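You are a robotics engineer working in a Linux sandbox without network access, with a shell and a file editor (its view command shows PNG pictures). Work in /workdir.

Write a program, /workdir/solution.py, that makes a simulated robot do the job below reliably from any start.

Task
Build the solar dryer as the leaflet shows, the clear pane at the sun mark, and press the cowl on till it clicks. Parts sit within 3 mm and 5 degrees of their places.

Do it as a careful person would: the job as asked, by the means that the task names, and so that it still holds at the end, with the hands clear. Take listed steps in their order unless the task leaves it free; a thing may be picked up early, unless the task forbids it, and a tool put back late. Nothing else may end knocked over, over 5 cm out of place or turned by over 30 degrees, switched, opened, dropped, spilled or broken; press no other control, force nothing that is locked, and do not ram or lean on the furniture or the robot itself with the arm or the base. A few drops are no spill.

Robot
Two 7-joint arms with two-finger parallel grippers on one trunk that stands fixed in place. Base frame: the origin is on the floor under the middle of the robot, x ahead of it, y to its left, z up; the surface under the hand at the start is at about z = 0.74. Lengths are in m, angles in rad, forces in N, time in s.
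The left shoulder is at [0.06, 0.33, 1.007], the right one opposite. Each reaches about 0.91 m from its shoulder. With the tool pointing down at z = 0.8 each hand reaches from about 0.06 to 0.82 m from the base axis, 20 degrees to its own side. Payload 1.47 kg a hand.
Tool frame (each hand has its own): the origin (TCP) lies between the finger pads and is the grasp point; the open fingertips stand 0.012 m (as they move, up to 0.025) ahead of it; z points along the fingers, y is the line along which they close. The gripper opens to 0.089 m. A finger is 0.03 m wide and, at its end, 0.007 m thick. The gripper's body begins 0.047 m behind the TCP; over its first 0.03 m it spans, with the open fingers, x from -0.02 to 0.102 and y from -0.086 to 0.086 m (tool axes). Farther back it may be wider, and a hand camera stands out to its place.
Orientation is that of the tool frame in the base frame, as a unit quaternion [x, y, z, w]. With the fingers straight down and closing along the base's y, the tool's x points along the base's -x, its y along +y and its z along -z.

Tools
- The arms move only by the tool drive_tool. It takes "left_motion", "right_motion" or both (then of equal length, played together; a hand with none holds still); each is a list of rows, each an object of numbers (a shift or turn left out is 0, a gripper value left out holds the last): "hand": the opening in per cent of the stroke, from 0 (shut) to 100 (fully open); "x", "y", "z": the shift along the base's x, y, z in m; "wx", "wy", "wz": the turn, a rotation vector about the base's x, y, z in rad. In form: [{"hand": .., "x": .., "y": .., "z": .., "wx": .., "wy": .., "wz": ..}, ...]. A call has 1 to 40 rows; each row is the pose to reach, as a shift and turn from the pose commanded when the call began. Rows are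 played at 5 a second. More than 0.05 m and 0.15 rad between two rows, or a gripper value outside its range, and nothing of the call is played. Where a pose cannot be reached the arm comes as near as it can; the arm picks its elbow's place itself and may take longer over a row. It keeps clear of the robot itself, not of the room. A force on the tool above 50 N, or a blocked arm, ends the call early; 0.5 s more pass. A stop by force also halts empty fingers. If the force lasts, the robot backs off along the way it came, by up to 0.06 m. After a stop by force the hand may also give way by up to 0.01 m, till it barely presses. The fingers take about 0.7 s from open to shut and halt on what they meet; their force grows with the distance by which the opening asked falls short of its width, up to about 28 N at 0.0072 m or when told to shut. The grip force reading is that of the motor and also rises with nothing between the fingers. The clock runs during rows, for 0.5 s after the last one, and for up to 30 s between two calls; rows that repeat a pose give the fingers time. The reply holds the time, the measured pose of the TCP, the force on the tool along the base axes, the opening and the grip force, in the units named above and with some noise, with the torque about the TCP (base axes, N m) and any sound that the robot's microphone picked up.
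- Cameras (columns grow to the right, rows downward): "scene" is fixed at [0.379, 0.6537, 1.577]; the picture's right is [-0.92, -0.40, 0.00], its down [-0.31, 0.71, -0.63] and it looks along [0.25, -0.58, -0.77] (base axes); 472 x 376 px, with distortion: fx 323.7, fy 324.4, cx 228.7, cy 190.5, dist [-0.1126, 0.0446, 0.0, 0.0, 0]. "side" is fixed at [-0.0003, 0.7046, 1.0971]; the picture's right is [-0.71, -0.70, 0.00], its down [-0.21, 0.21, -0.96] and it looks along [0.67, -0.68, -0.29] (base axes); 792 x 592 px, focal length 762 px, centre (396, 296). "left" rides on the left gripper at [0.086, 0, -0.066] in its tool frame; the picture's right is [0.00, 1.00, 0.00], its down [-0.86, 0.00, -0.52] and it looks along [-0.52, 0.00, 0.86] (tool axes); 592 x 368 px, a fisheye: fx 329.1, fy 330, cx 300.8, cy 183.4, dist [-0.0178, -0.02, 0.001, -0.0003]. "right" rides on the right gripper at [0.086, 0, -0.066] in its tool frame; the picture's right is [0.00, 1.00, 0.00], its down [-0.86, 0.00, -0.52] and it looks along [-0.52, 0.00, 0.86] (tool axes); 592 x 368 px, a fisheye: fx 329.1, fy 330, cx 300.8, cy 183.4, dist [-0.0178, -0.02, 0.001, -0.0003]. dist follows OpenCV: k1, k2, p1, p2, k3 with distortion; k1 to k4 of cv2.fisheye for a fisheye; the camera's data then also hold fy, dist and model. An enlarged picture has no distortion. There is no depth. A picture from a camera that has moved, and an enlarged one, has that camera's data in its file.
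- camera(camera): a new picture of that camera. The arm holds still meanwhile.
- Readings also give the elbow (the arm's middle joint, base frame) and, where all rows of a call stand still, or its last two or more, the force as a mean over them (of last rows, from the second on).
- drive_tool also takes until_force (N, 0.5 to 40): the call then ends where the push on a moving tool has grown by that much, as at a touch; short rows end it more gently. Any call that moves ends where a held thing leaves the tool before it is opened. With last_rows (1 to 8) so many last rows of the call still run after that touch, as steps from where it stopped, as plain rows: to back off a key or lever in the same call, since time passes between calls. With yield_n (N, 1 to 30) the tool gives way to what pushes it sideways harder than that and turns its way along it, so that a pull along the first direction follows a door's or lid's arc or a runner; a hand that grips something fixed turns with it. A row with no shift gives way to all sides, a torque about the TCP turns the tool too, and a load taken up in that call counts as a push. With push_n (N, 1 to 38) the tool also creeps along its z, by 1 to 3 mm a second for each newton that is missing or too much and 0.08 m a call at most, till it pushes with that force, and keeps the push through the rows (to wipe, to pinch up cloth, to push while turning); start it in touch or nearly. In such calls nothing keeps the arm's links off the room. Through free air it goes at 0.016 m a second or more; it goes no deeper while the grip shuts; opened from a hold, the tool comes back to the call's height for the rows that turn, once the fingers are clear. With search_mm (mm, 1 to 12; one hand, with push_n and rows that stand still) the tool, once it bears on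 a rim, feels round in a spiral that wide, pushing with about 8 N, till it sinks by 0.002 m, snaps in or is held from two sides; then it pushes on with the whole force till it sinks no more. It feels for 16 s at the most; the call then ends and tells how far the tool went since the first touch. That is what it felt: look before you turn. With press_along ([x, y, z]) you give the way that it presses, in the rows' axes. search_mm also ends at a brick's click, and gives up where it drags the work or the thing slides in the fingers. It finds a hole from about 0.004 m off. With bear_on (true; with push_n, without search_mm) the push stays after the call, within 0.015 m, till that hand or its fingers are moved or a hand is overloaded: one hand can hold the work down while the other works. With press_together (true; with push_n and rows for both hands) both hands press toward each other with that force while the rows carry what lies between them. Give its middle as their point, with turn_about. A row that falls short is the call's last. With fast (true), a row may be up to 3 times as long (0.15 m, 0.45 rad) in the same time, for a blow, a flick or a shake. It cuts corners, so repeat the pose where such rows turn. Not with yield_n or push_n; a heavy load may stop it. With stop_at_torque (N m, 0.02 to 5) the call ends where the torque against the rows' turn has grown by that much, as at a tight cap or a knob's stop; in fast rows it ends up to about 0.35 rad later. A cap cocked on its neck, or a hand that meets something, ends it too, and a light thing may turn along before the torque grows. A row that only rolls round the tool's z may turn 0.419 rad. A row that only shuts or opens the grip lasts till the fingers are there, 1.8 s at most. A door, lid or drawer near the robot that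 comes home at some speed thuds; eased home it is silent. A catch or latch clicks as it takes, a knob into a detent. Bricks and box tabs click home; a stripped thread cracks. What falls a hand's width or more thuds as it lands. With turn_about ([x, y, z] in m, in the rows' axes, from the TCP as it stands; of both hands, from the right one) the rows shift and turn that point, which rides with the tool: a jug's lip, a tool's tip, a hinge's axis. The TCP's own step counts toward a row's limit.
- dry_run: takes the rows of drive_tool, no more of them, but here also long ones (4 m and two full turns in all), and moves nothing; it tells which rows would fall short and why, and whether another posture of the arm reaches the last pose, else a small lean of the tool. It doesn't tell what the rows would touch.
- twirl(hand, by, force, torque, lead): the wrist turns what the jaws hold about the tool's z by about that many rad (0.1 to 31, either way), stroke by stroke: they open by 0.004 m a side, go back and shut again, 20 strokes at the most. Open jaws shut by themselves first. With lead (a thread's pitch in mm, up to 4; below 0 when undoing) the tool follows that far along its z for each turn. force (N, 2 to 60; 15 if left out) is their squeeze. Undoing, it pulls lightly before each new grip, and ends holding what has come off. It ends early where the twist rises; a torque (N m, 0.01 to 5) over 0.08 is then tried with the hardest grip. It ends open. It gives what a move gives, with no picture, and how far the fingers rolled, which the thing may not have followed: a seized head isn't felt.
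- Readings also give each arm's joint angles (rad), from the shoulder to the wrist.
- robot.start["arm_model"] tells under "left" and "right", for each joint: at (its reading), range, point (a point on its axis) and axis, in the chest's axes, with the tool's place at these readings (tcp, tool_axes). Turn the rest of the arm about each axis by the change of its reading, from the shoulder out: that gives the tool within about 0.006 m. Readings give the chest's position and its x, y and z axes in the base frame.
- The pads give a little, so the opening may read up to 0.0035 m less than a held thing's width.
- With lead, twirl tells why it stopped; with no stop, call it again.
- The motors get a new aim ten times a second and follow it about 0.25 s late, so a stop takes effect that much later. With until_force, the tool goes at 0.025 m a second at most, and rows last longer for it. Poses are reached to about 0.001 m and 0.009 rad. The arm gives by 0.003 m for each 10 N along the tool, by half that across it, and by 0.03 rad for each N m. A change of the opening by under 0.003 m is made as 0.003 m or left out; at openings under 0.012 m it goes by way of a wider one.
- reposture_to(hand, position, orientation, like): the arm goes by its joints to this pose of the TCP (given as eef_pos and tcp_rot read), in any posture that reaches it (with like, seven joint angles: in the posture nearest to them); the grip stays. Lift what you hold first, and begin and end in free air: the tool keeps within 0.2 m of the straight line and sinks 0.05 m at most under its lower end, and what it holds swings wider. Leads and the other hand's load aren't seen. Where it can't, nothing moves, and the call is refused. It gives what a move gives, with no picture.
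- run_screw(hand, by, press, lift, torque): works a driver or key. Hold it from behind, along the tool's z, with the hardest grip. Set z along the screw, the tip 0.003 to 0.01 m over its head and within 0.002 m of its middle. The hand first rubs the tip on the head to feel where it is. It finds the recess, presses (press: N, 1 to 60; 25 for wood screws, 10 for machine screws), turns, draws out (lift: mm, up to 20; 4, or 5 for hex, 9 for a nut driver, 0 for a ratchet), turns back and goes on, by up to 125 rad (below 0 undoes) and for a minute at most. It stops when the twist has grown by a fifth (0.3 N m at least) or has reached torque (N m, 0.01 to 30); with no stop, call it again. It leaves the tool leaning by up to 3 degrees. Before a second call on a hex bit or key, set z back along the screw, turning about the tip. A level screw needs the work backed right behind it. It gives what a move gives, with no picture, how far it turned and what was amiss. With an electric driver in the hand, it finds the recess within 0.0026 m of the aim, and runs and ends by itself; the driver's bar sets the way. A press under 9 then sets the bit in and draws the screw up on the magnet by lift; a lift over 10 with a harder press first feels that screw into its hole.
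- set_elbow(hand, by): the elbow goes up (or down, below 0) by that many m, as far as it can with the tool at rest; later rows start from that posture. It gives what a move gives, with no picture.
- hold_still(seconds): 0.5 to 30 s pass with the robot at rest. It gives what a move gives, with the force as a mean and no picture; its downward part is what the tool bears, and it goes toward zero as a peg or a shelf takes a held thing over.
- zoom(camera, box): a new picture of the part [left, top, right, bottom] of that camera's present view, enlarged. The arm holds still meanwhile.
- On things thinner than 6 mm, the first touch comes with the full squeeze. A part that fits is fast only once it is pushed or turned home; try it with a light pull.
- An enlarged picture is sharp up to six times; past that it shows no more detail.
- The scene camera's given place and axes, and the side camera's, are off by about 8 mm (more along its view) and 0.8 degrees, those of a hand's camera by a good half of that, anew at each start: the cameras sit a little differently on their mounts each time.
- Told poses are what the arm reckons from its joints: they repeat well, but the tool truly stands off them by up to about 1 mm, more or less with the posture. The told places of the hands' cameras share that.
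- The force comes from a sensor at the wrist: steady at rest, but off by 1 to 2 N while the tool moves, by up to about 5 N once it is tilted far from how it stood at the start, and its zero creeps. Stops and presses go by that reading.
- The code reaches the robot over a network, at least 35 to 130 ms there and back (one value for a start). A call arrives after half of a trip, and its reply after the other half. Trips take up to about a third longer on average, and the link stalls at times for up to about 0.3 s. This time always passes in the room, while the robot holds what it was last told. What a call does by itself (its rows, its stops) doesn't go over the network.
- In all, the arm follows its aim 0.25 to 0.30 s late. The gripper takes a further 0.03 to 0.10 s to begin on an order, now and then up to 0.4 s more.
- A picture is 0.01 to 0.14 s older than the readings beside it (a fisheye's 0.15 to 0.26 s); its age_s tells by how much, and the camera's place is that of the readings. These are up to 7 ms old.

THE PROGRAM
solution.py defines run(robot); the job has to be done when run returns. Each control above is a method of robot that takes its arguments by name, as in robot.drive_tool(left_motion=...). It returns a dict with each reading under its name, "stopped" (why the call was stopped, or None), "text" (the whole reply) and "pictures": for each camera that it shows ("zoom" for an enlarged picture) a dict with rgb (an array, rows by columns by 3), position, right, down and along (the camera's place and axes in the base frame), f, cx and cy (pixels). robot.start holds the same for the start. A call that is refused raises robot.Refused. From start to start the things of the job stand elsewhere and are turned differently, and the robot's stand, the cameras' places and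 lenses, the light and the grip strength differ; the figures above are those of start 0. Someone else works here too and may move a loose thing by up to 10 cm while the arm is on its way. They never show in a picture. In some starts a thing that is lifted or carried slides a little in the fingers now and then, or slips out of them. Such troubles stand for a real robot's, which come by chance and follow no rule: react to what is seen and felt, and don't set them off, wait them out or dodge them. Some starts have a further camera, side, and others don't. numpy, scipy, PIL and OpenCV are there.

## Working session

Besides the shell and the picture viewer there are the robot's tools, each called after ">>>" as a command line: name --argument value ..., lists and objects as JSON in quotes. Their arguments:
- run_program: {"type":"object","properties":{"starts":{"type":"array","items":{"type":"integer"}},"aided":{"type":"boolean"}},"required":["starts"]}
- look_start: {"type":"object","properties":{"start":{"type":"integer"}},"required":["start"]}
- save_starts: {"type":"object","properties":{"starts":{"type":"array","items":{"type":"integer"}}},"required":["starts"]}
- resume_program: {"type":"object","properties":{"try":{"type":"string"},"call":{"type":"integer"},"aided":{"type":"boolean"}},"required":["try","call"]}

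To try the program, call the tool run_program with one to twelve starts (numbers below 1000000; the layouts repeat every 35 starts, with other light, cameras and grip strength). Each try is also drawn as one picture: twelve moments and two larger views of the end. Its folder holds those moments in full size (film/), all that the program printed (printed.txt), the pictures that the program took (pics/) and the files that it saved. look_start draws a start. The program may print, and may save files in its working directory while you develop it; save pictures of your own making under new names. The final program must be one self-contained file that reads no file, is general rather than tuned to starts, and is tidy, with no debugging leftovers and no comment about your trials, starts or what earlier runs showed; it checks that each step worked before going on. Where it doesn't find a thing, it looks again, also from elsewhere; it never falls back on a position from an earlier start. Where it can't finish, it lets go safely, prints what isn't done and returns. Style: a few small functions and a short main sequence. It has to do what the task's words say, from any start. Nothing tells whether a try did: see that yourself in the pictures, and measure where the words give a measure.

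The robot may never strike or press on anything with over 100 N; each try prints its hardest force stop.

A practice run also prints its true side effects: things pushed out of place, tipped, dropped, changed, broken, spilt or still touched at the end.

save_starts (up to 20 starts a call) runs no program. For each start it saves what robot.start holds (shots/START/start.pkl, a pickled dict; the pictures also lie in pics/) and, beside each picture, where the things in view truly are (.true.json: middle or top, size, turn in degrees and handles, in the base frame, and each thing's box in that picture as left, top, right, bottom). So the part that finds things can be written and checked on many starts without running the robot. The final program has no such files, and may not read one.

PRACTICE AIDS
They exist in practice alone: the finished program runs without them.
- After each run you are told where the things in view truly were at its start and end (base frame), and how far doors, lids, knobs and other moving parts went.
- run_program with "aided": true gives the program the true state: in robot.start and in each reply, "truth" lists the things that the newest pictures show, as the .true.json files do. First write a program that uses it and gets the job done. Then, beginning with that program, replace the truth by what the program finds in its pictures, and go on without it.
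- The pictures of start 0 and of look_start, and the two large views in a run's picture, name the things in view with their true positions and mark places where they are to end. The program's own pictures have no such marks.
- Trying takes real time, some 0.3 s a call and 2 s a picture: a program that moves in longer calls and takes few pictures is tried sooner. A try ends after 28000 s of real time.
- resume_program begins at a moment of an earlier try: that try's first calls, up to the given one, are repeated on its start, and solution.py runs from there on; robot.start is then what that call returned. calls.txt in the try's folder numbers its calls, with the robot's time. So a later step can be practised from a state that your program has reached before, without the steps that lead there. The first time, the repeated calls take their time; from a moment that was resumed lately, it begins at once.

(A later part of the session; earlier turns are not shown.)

```bash
cd /workdir && cat dev/off.py dev/t3.py dev/l.sh dev/build.sh dev/ed.py && ls runs && dev/l.sh 014_start1 | cut -c1-170 | tail -75
```

```text
import pickle,glob,sys,types
src=''.join(open(f).read()+'\n' for f in sorted(glob.glob('/workdir/src/[1-9]_*.py')))
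exec(compile(src,'sol','exec'),globals())
np.set_printoptions(precision=2,suppress=True,linewidth=200)
class FakeRobot:
    def __init__(s,start): s.start=start
def loadrun(f):
    d=pickle.load(open(f,'rb')); r=FakeRobot(d['start'])
    d['arms']={h:Arm(r,h) for h in('left','right')}
    d['S']=[View(p,d['arms'][h]) for h,p in d['survey']]
    d['C']=[View(p,d['arms'][h]) for h,p in d['cal']]
    return d
RUNS=sorted(glob.glob('/workdir/runs/*/data.pkl'))
def tile(ims,cols,out='/workdir/dev/m.png'):
    ims=[np.clip(i,0,255).astype(np.uint8) for i in ims]; ims=[np.dstack([i]*3) if i.ndim==2 else i[...,::-1] for i in ims]
    H=max(i.shape[0] for i in ims);W=max(i.shape[1] for i in ims)
    ims=[np.pad(i,((0,H-i.shape[0]),(0,W-i.shape[1]),(0,0))) for i in ims]
    while len(ims)%cols: ims.append(ims[0]*0)
    cv2.imwrite(out,np.vstack([np.hstack(ims[i:i+cols]) for i in range(0,len(ims),cols)]))
def overlay(view, things, scene=(), scale=1):
    im=np.clip(view.image*(110/view.image.mean())**.7,0,255).astype(np.uint8)
    if scale!=1: im=cv2.resize(im,None,fx=scale,fy=scale,interpolation=cv2.INTER_CUBIC)
    eye=view.eye[:3,3]
    for t in things:
        P=apply(t.pose,t.shape.edges_from(apply(inv(t.pose),eye))[:,:3]); seen=np.ones(len(P),bool)
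        for o in {*scene,t,*view.hands}: seen&=~o.hides(P,eye,-0.0003 if o is t else 0.001)
        for u in (view.project(P[seen])+.5)*scale-.5:
            if abs(u).max()<5000: cv2.circle(im,tuple(int(x) for x in np.round(u*16)),12,(0,255,255),-1,cv2.LINE_AA,4)
    return im
def truths(d,name): return [t for t in d['truth'] if name in t['name']]
def tpose(t): return flat(*t['centre'][:2],t['foot_top_z'][0],t['yaw'])
def calib(arm, views, base):
    marks, start = BASE.corners, base.pose
    seen=[]
    for v in views:
        base.pose=start
        s1=fit([v],base,[base],(20,20,12,.5,.5,4))
        s2=fit([v],base,[base],(3,3,3,2,2,1))
        seen.append((v,v.project(base.corners),s2))
    def res(x):
        T=start@flat(x[6],x[7],0,x[8])
        return np.concatenate([(v.project(apply(T,marks),v.told@pose(x[:3],x[3:6]))-uv).ravel() for v,uv,s in seen]+[x[:6]/0.01])
    r=least_squares(res,np.zeros(9),loss='soft_l1',x_scale='jac'); x=r.x
    arm.eye_error=pose(x[:3],x[3:6]); base.pose=start@flat(x[6],x[7],0,x[8])
def show(T): return np.r_[T[:3,3]*1000,np.degrees(Rotation.from_matrix(T[:3,:3]).as_euler('xyz'))].round(2)
def parfit(views, make, params, T0, others=(), reaches=(14,10,6,4,3,3), free=(3,3,3,1,1,1)):
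    """make(**params)->Shape ; per-view pose + shared params"""
    names=list(params); x=np.r_[[params[k] for k in names],np.zeros(6*len(views))].astype(float); K=len(names)
    x0=x[:K].copy(); sig=np.tile(np.r_[np.array(free[:3])*MM,np.radians(free[3:])],len(views))
    T0=T0 if isinstance(T0,list) else [T0]*len(views)
    def Tv(x,i): y=x[K+6*i:K+6*i+6]; return T0[i]@pose(y[:3],y[3:])
    cache={}
    def sh(x):
        k=tuple(x[:K])
        if k not in cache: cache[k]=make(**dict(zip(names,x[:K])))
        return cache[k]
    def pts(x,i):
        T=Tv(x,i); e=sh(x).edges_from(apply(inv(T0[i]),views[i].eye[:3,3])); return apply(T,e[:,:3]),e[:,3:]@T[:3,:3].T
    for reach in reaches:
        M=[]
        for i,v in enumerate(views):
            P,D=pts(x,i); t=Thing(sh(x),Tv(x,i)); eye=v.eye[:3,3]; uv=v.project(P)
            seen=v.inside(uv)&~t.hides(P,eye,-.0003)
            for o in [*others,*v.hands]: seen&=~o.hides(P,eye,.001)
            al=v.project(P+1e-5*D)-uv; al/=np.linalg.norm(al,axis=1,keepdims=True); ac=al[:,::-1]*[-1,1]
            steps=np.arange(-2*reach-2,2*reach+3)[None,:,None]/2
            strip=np.mean([v.sample((uv+k*al)[:,None]+steps*ac[:,None]) for k in range(-3,4)],0)
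            c=np.linalg.norm(strip[:,4:]-strip[:,:-4],axis=2); off=(np.arange(1,c.shape[1]-1)-c.shape[1]//2)/2
            pk=np.where((c[:,1:-1]>=c[:,:-2])&(c[:,1:-1]>c[:,2:]),np.minimum(c[:,1:-1],40),0)
            b=np.argmax(pk/(1+(off/(reach/2))**2),1); r=np.arange(len(b))
            a_,b_,c_=c[r,b],c[r,b+1],c[r,b+2]; o=off[b]+np.clip((a_-c_)/(a_-2*b_+c_-1e-9),-1,1)/4
            M.append((uv+ac*o[:,None],ac,seen&(pk[r,b]>7)))
        def f(x): return np.concatenate([((v.project(pts(x,i)[0])-q)*n).sum(1)[ok] for i,(v,(q,n,ok)) in enumerate(zip(views,M))]+[x[K:]/sig,(x[:K]-x0)/8])
        r=least_squares(f,x,loss='cauchy',f_scale=max(.4,reach/6),x_scale='jac',max_nfev=15,diff_step=None); x=r.x
    print({k:round(float(v),2) for k,v in zip(names,x)},'med',np.median(abs(r.fun)).round(2),'inl',(abs(r.fun)<1).mean().round(2))
    for i in range(len(views)): print('   ',show(inv(T0[i])@Tv(x,i)))
    return [overlay(v,[Thing(sh(x),Tv(x,i))],others) for i,v in enumerate(views)]
def fixed_line(a,b,pitch=5):
    a,b=np.array(a,float),np.array(b,float); L=np.linalg.norm(b-a); n=10
    return np.hstack([a+(b-a)*((np.arange(n)[:,None]+.75)/(n+.5)),np.tile((b-a)/L,(n,1))])
import json
def loadpic(png,arm):
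    j=json.load(open(png[:-4]+'.json')); j['rgb']=cv2.imread(png)[...,::-1].copy(); return View(j,arm)
def shot(s):
    st=pickle.load(open(f'/workdir/shots/{s}/start.pkl','rb')); r=FakeRobot(st); TT={}
    for c in ['scene','side','left','right']:
        try:
            for x in json.load(open(f'/workdir/shots/{s}/pics/000_{c}.true.json'))['things']: TT[x['name'],tuple(x['centre'])]=x
        except FileNotFoundError: pass
    return {'truth':list(TT.values()),'arms':{h:Arm(r,h) for h in('left','right')},'start':st}
import os
if os.path.exists('/workdir/dev/m.png'): os.remove('/workdir/dev/m.png')
def truth_scene(d):
    S=[]
    for shape,n in((BASE,'dryer base'),(STONE,'heat stone'),(SIEVE,'drying sieve'),(ROOF,'dryer roof'),(PIPE,'chimney pipe'),(COWL,'chimney cowl'),(THERMOMETER,'stem thermo')):
        S+=[Thing(shape,tpose(t)) for t in truths(d,n)]
    P=sorted(truths(d,'post'),key=lambda t:t['centre'][0]); c=np.mean([t['centre'] for t in P],0)
    st=Thing(STAND,flat(c[0],c[1],TABLE,P[2]['yaw'])); S+=[st]+[Thing(s,l,st) for s,l in STAND_SLOTS]
    pn=truths(d,'clear')[0]; rk=Thing(RACK,flat(*pn['centre'][:2],TABLE,pn['yaw'])@flat(0,.026)); S+=[rk]+[Thing(s,l,rk) for s,l in RACK_SLOTS]
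    return S
def vtcp(v): return v.told@inv(v.arm.mount)
SH={v.name:v for v in list(globals().values()) if isinstance(v,Shape)}
def rundir(r):
    return r if '/' in str(r) else sorted(glob.glob(f'/workdir/runs/*{r}'))[-1]
import functools as _ft
@_ft.cache
def rec(r): return pickle.load(open(rundir(r)+'/rec.pkl','rb'))
def picfiles(r): return sorted([f for f in glob.glob(rundir(r)+'/pics/*.png') if '/000_' not in f],key=lambda f:int(f.split('/')[-1].split('_')[0]))
def getfit(r,k,after=False):
    f=rec(r)['fits'][k]; views=[]
    for v in f['views']:
        rgb=cv2.imread(picfiles(r)[v['n']-1])[...,::-1]
        V=View(dict(v['lens'],rgb=rgb),SimpleNamespace(eye_error=np.eye(4),side=v['side'])); V.told=v['eye']; V.n=v['n']
        V.hands=[Thing(hand_shape(w),T) for T,_,w in v['hands']]; views.append(V)
    ts=[Thing(SH[n],T.copy()) for n,T,c in f['scene']]
    for t,(n,T,c) in zip(ts,f['scene']):
        if c is not None: t.attach(ts[c])
    th=ts[f['thing']]
    if after: th.pose=f['result']
    return SimpleNamespace(views=views,thing=th,scene=ts,spread=f['spread'],about=f['about'],riders=f['riders'],score=f['score'],result=f['result'],n=f['n'])
def fitpics(r,k,scale=1,after=True,all=False):
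    f=getfit(r,k,after); T=f.scene if all else [t for t in f.scene if t is f.thing or f.riders and t.rides_on(f.thing)]
    return [overlay(v,T,f.scene,scale) for v in f.views]
exec(open('/workdir/dev/off.py').read()); exec(open('/workdir/dev/debug.py').read())
# offline planning test on truth scenes
eyes=pickle.load(open('/workdir/dev/eyes.pkl','rb'))
def planall(b):
    for arm in b.arms:
        T=tool((0.35,0.52*arm.sign,1.15),0,25); arm.aim=T
        arm.reply=dict(arm.reply); arm.reply[arm.side+'_eef_pos']=T[:3,3]; arm.reply[arm.side+'_tcp_rot']=Rotation.from_matrix(T[:3,:3]).as_quat(); arm.reply[arm.side+'_joint angles']=arm.posture(T)
    site,near=choose_site(b)
    for t in near:
        T=next(free_places(b,t,t.pose[:2,3],(0,45,-45,90),[site]))[0]; choose(b,[t],on_table(t.shape,T)); t.pose=T
    choose(b,[b.base],on_table(BASE,site.pose)); b.base.pose=site.pose
    seats=leaflet(b)
    for s in seats:
        things=[t for t in b.all(s.shape) if t not in [e.part for e in seats]]
        p=choose(b,things,s); t=p.thing if p else things[0]
        t.carrier=s.carrier; t.local=s.local; s.part=t
for f in RUNS[:2]:
    d=loadrun(f); t0=time.time()
    b=Bench(FakeRobot(d['start'])); b.things=truth_scene(d)
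    for v in d['S']: v.hands=[Thing(hand_shape(STROKE),vtcp(v))]
    for h,a in d['arms'].items(): a.eye_error=eyes[f,h]
    b.atlas=Atlas(d['S']); b.table,b.heights=b.atlas.ground(b.things)
    planall(b); print(time.time()-t0)
#!/bin/bash
# usage: l.sh run [from-call] [to-call] : compact log
d=$(ls -d /workdir/runs/*$1 | tail -1)
awk -v a=${2:-0} -v b=${3:-99999} '{n=substr($1,2)+0; if ($1 !~ /^\[/ || (n>=a && n<=b)) print}' $d/printed.txt | cut -c1-150 | sed 's/  */ /g; s/-0\.0\b/0/g; s/ 0\.0\b/ 0/g'
#!/bin/bash
cd /workdir; cat src/[1-9]_*.py > solution.py
if [ "$1" != final ]; then cat dev/debug.py >> solution.py; [ -n "$1" ] && cat "$1" >> solution.py; fi
python -c "import ast;ast.parse(open('/workdir/solution.py').read())" && python -m pyflakes solution.py 2>/dev/null; wc -l solution.py
def edit(f,*pairs):
    f='/workdir/src/'+f if '/' not in f else f
    s=open(f).read()
    for a,b in zip(pairs[::2],pairs[1::2]):
        assert s.count(a)==1,(f,s.count(a),a)
        s=s.replace(a,b)
    open(f,'w').write(s)
def between(f,a,b,new):
    f='/workdir/src/'+f if '/' not in f else f
    s=open(f).read(); assert s.count(a)==1,(a,s.count(a)); i=s.index(a); j=s.index(b,i+1) if b else len(s)
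    open(f,'w').write(s[:i]+new+s[j:])
002_start0
003_start0
004_start0
005_start4
006_start17
007_start4
008_start5
009_start0
009_start1
009_start10
009_start11
009_start14
009_start8
010_start1
010_start4
010_start8
011_start1
011_start4
012_start1
012_start4
013_start1
013_start4
014_start0
014_start1
014_start4
014_start8
[362 636s] MOUNT clear pane
[362 636s] plan clear pane left cost 0.96 pick [616. 163. 884.] hd -5 tilt 10 put [485. -54. 899.] hd -91
[364 639s] spot rack 0.55 621.0 190.8 740.0 0 0 -4.5 moved 0
[365 639s] fit#230 rack + l 0.48 d= 0.1 -0.2 0 0 0 0.1
[365 639s] fit#231 clear pane l 0.71 d= -0.9 -0.4 0 -0.2 0 0
[365 639s] plan clear pane left cost 0.81 pick [615. 164. 884.] hd -5 tilt 10 put [485. -54. 899.] hd -91
[373 654s] drawn True load 1.10
[373 654s] took, width 0.0042
[373 654s] way z 1.085 1.085 n 14
[377 662s] lookout 13 316.4 -57.1 1038.6 180.0 -67.0 0
[380 667s] fit#232 base + lr 0.47 d= 0 -0.6 0 0 0 0.2
[380 667s] fit#233 base + l 0.78 d= 0.6 0.4 -1.4 -0.1 -0.2 -0.2
[380 667s] fit#234 base + r 0.58 d= -0.2 -0.2 -0.9 0 0.1 0
[380 667s] fit#235 post lr 0.60 d= -0.2 -0.2 0 0 0.1 0
[380 667s] fit#236 post lr 0.61 d= -0.1 -0.1 0 0 0 0
[380 667s] fit#237.. best clear pane 0.58 d= -1.1 -0.1 -10.4 0 0 0.3
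[385 681s] IN clear pane True rel goal -0.1 0.7 1.2 0 0.1 0.2 F [-0.2 0.5 0.8] calls 5
[391 687s] fit#241 base + lr 0.44 d= -0.1 -0.1 0 0 0 0
[391 687s] fit#242 base + l 0.67 d= 0.1 0.5 -0.6 0.1 0 0.1
[391 687s] fit#243 base + r 0.41 d= -0.5 -0.7 -0.8 0.1 0 -0.1
[391 687s] fit#244 clear pane lr 0.76 d= -0.1 0.3 -2.4 0.2 0 -0.3
[391 687s] SEATED clear pane True 0.5 1.0 -1.1 0.2 0.1 0.1
[392 693s] MOUNT roof
[392 693s] plan roof right cost 0.70 pick [ 571. -305. 777.] hd -46 tilt 34 put [555. -65. 938.] hd 134
[395 701s] spot roof 0.50 577.3 -311.8 740.0 0 0 89.3 moved 0
[396 701s] fit#247 roof + r 0.66 d= 0 0.4 0 0 0 0
[396 701s] fit#248 roof r 0.72 d= 0.1 0 0 0 0 0
[396 701s] plan roof right cost 0.16 pick [ 576. -317. 776.] hd 74 tilt 18 put [548. -63. 937.] hd 74
[398 707s] spot roof 0.51 576.7 -311.5 740.0 0 0 89.3 moved 0
[399 707s] fit#251 roof + r 0.79 d= 0.4 0.3 0 0 0 -0.1
[399 707s] fit#252 roof r 0.81 d= 0 0 0 0 0 0
[399 707s] plan roof right cost 0.01 pick [ 576. -317. 776.] hd 74 tilt 18 put [548. -63. 937.] hd 74
[404 717s] took, width 0.0445
[404 717s] way z 0.976 0.976 n 12
[407 724s] lookout 17 391.7 -1.1 1054.6 -180.0 29.0 160.0
[410 727s] fit#253 base + rl 0.52 d= -0.9 -0.3 0 0 0 -0.1
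[410 727s] fit#254 base + r 0.00 d= 0 0 0 0 0 0
[410 727s] fit#255 base + l 0.52 d= -0.2 -0.6 0.4 -0.1 0 0.1
[410 727s] fit#256 post rl 0.60 d= 0.1 -0.3 0 0.1 -0.1 0
[410 727s] fit#257 post rl 0.44 d= -0.1 0.1 0 0 -0.1 0
[410 727s] fit#258 post rl 0.00 d= 0 0 0 0 0 0
[410 727s] fit#259 post rl 0.00 d= 0 0 0 0 0 0
[410 727s] fit#260.. best roof 0.59 d= 0.8 -0.7 -4.2 0.3 0.1 0.3
[416 737s] IN roof True rel goal 0.3 0 0.4 0.3 0.1 0.1 F [ 0.1 -0.2 -0.6] calls 6
[422 743s] fit#264 base + rl 0.50 d= -0.5 -0.4 0 0 0 0.3
[422 743s] fit#265 base + r 0.74 d= -0.5 0.4 0.9 -0.1 0 -0.3
[422 743s] fit#266 base + l 0.55 d= 0.8 -0.9 -1.3 -0.1 0 0.1
[422 743s] fit#267 roof rl 0.72 d= -0.1 0 -0.1 -0.1 0 -0.1
[422 743s] SEATED roof True 0.7 -0.1 0.3 0.3 0 0.2
[423 747s] MOUNT pipe
[423 747s] plan pipe right cost 0.24 pick [ 373. -504. 800.] hd 60 tilt 10 put [548. -60. 969.] hd 69
[425 751s] spot pipe 0.50 374.5 -500.5 740.0 0 0 0 moved 1
[426 751s] fit#270 pipe + r 0.79 d= 0.1 -0.2 0 0 0 0
[426 751s] plan pipe right cost 0.10 pick [ 373. -503. 800.] hd 60 tilt 10 put [548. -60. 969.] hd 69
[434 766s] took, width 0.0331
[434 766s] way z 1.025 1.025 n 21
[438 777s] lookout 16 519.7 108.4 1074.3 180.0 29.0 100.0
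[441 781s] fit#271 base + rl 0.52 d= 0.3 -0.1 0 0 0 0.2
[441 781s] fit#272 base + r 0.65 d= -0.6 0 0.8 -0.1 0 -0.2
[441 781s] fit#273 base + l 0.60 d= 1.1 -0.4 -1.1 0 -0.1 0.1
[441 781s] fit#274 roof rl 0.73 d= 0 0 0 -0.1 0 0
[441 781s] fit#275.. best pipe 0.54 d= -0.6 -0.8 0.5 -0.1 0 0
[448 792s] IN pipe True rel goal 0.2 -0.1 0.5 -0.2 0 -0.1 F [ 0.1 -0.2 -0.1] calls 7
[454 798s] fit#279 base + rl 0.50 d= 0 0.1 0 0 0 0.1
[454 798s] fit#280 base + r 0.72 d= 0.1 -0.3 0.5 -0.2 -0.2 -0.1
[454 798s] fit#281 base + l 0.61 d= 1.0 -0.2 -1.0 0 0.1 0
[454 798s] fit#282 pipe rl 0.68 d= 0 0.5 -0.3 0.4 0 0
[454 798s] SEATED pipe True 0.2 0.4 0.2 0.3 0 -0.1
[455 804s] MOUNT cowl
[455 804s] plan cowl right cost 0.16 pick [ 749. -379. 777.] hd -60 tilt 18 put [ 546. -52. 1005.] hd -51
[458 809s] spot cowl 0.64 751.2 -384.1 740.0 0 0 0 moved 1
[459 809s] fit#285 cowl + r 0.77 d= -0.3 0 0 0 0 0
[459 809s] plan cowl right cost 0.01 pick [ 749. -380. 777.] hd -60 tilt 18 put [ 546. -52. 1005.] hd -51
Not finished: the cowl was not gripped.
[471 832s] END
```

```bash
cd /workdir && python dev/c.py 014_start1 459 471 | cut -c1-220; cat dev/c.py; tail -5 runs/014_start1/calls.txt | cut -c1-200; ls runs/014_start1
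```

```text
459 zoom right 
460 812s drive r 3r d=[-0.4 -1.   0. ] w=[-0. -0.  0.] h=79  -> [ 748.9 -379.9  980. ] F [ 0.2 -0.1 -0.3] T [ 2.  2. -1.] w 69.9  
461 813s drive r 6r d=[   0.     0.  -157.5] w=[0. 0. 0.]  -> [ 747.9 -379.7  822.6] F [ 0.1 -0.3 -0.5] T [ 4. -1.  0.] w 69.9  
462 815s drive r 3r d=[ 0.5 -0.1 -0.1] w=[0. 0. 0.]  -> [ 748.9 -380.5  823.1] F [ 0.  -0.1 -0.3] T [ 2. -1. -1.] w 69.9  
463 816s drive r 3r d=[-0.3  0.5 -0.5] w=[0. 0. 0.]  -> [ 748.2 -379.5  822. ] F [ 0.   0.  -0.4] T [ 0. -2. -1.] w 69.9  
464 817s drive r 3r d=[ 0.2 -0.3  0.4] w=[0. 0. 0.]  -> [ 748.1 -379.5  821.9] F [ 0.  -0.2 -0.3] T [ 3. -2. -1.] w 69.9  
465 819s drive r 9r d=[  0.3  -0.3 -44.6] w=[0. 0. 0.] until_force=7 -> [ 749.6 -379.9  777.8] F [ 0.  -0.2 -0.2] T [ 4. -1.  0.] w 69.9  
466 822s drive r 5r d=[0. 0. 0.] w=[0. 0. 0.] h=0  -> [ 749.6 -379.9  777.9] F [ 0.2 -0.2 -0.1] T [ 4.  2. -1.] w 0.0  
467 823s drive r 3r d=[0. 0. 0.] w=[0. 0. 0.] h=79  -> [ 749.6 -379.9  777.9] F [ 0.1 -0.3 -0.4] T [ 4.  0. -1.] w 69.9  
468 825s drive r 6r d=[ 0.  0. 80.] w=[0. 0. 0.]  -> [ 749.  -380.   857.1] F [-0.2 -0.4 -0.4] T [ 6. -4.  1.] w 69.9  
469 827s drive r 4r d=[  0.    0.  122.4] w=[0. 0. 0.]  -> [ 749.3 -380.1  979.1] F [ 0.2  0.  -0.3] T [ 0.  1. -1.] w 69.9  
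470 830s drive r 3r d=[0. 0. 0.] w=[0. 0. 0.] h=100  -> [ 749. -380.  980.] F [-0.1 -0.1 -0.3] T [ 2. -2.  0.] w 88.9  
471 832s repos r  -> [ 350.  -520.3 1150.2] F [ 0.1 -0.2 -0.4] T [3. 0. 0.] w 88.9  
# usage: c.py run from to : calls with readings
import pickle,glob,sys,numpy as np
np.set_printoptions(precision=1,suppress=True,linewidth=200)
d=pickle.load(open(sorted(glob.glob(f'/workdir/runs/*{sys.argv[1]}'))[-1]+'/rec.pkl','rb'))['calls']
for i in range(int(sys.argv[2]),min(len(d),int(sys.argv[3])+1)):
    n,k,r=d[i]
    if isinstance(r,str) or 't' not in r: print(i,n,k.get('camera',''),r if isinstance(r,str) else ''); continue
    s=k.get('hand') or ('left' if 'left_motion' in k else 'right'); rows=k.get(s+'_motion')
    c=''
    if rows: e=rows[-1]; c=f"{len(rows)}r d={np.array([e.get(a,0) for a in 'xyz'])*1000} w={np.degrees([e.get(a,0) for a in('wx','wy','wz')])} "+(f"h={e['hand']:.0f} " if 'hand' in e else '')+' '.join(f'{a}={b}' for a,b in k.items() if 'motion' not in a)
    print(i,f"{r['t']:.0f}s",n[:5],s[0],c,'->',np.array(r[s+'_eef_pos'])*1000,'F',np.array(r[s+'_contact_force']),'T',(np.array(r[s+'_torque'])*100).round(),f"w {r[s+'_width']*1000:.1f}",'STOP' if r['stopped'] else '', r['text'] if len(sys.argv)>4 else '')
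467 823.4 s drive_tool
468 825.1 s drive_tool
469 827.3 s drive_tool
470 829.5 s drive_tool
471 832.4 s reposture_to
calls.txt
film
film.png
pics
printed.txt
rec.pkl
solution.py
```

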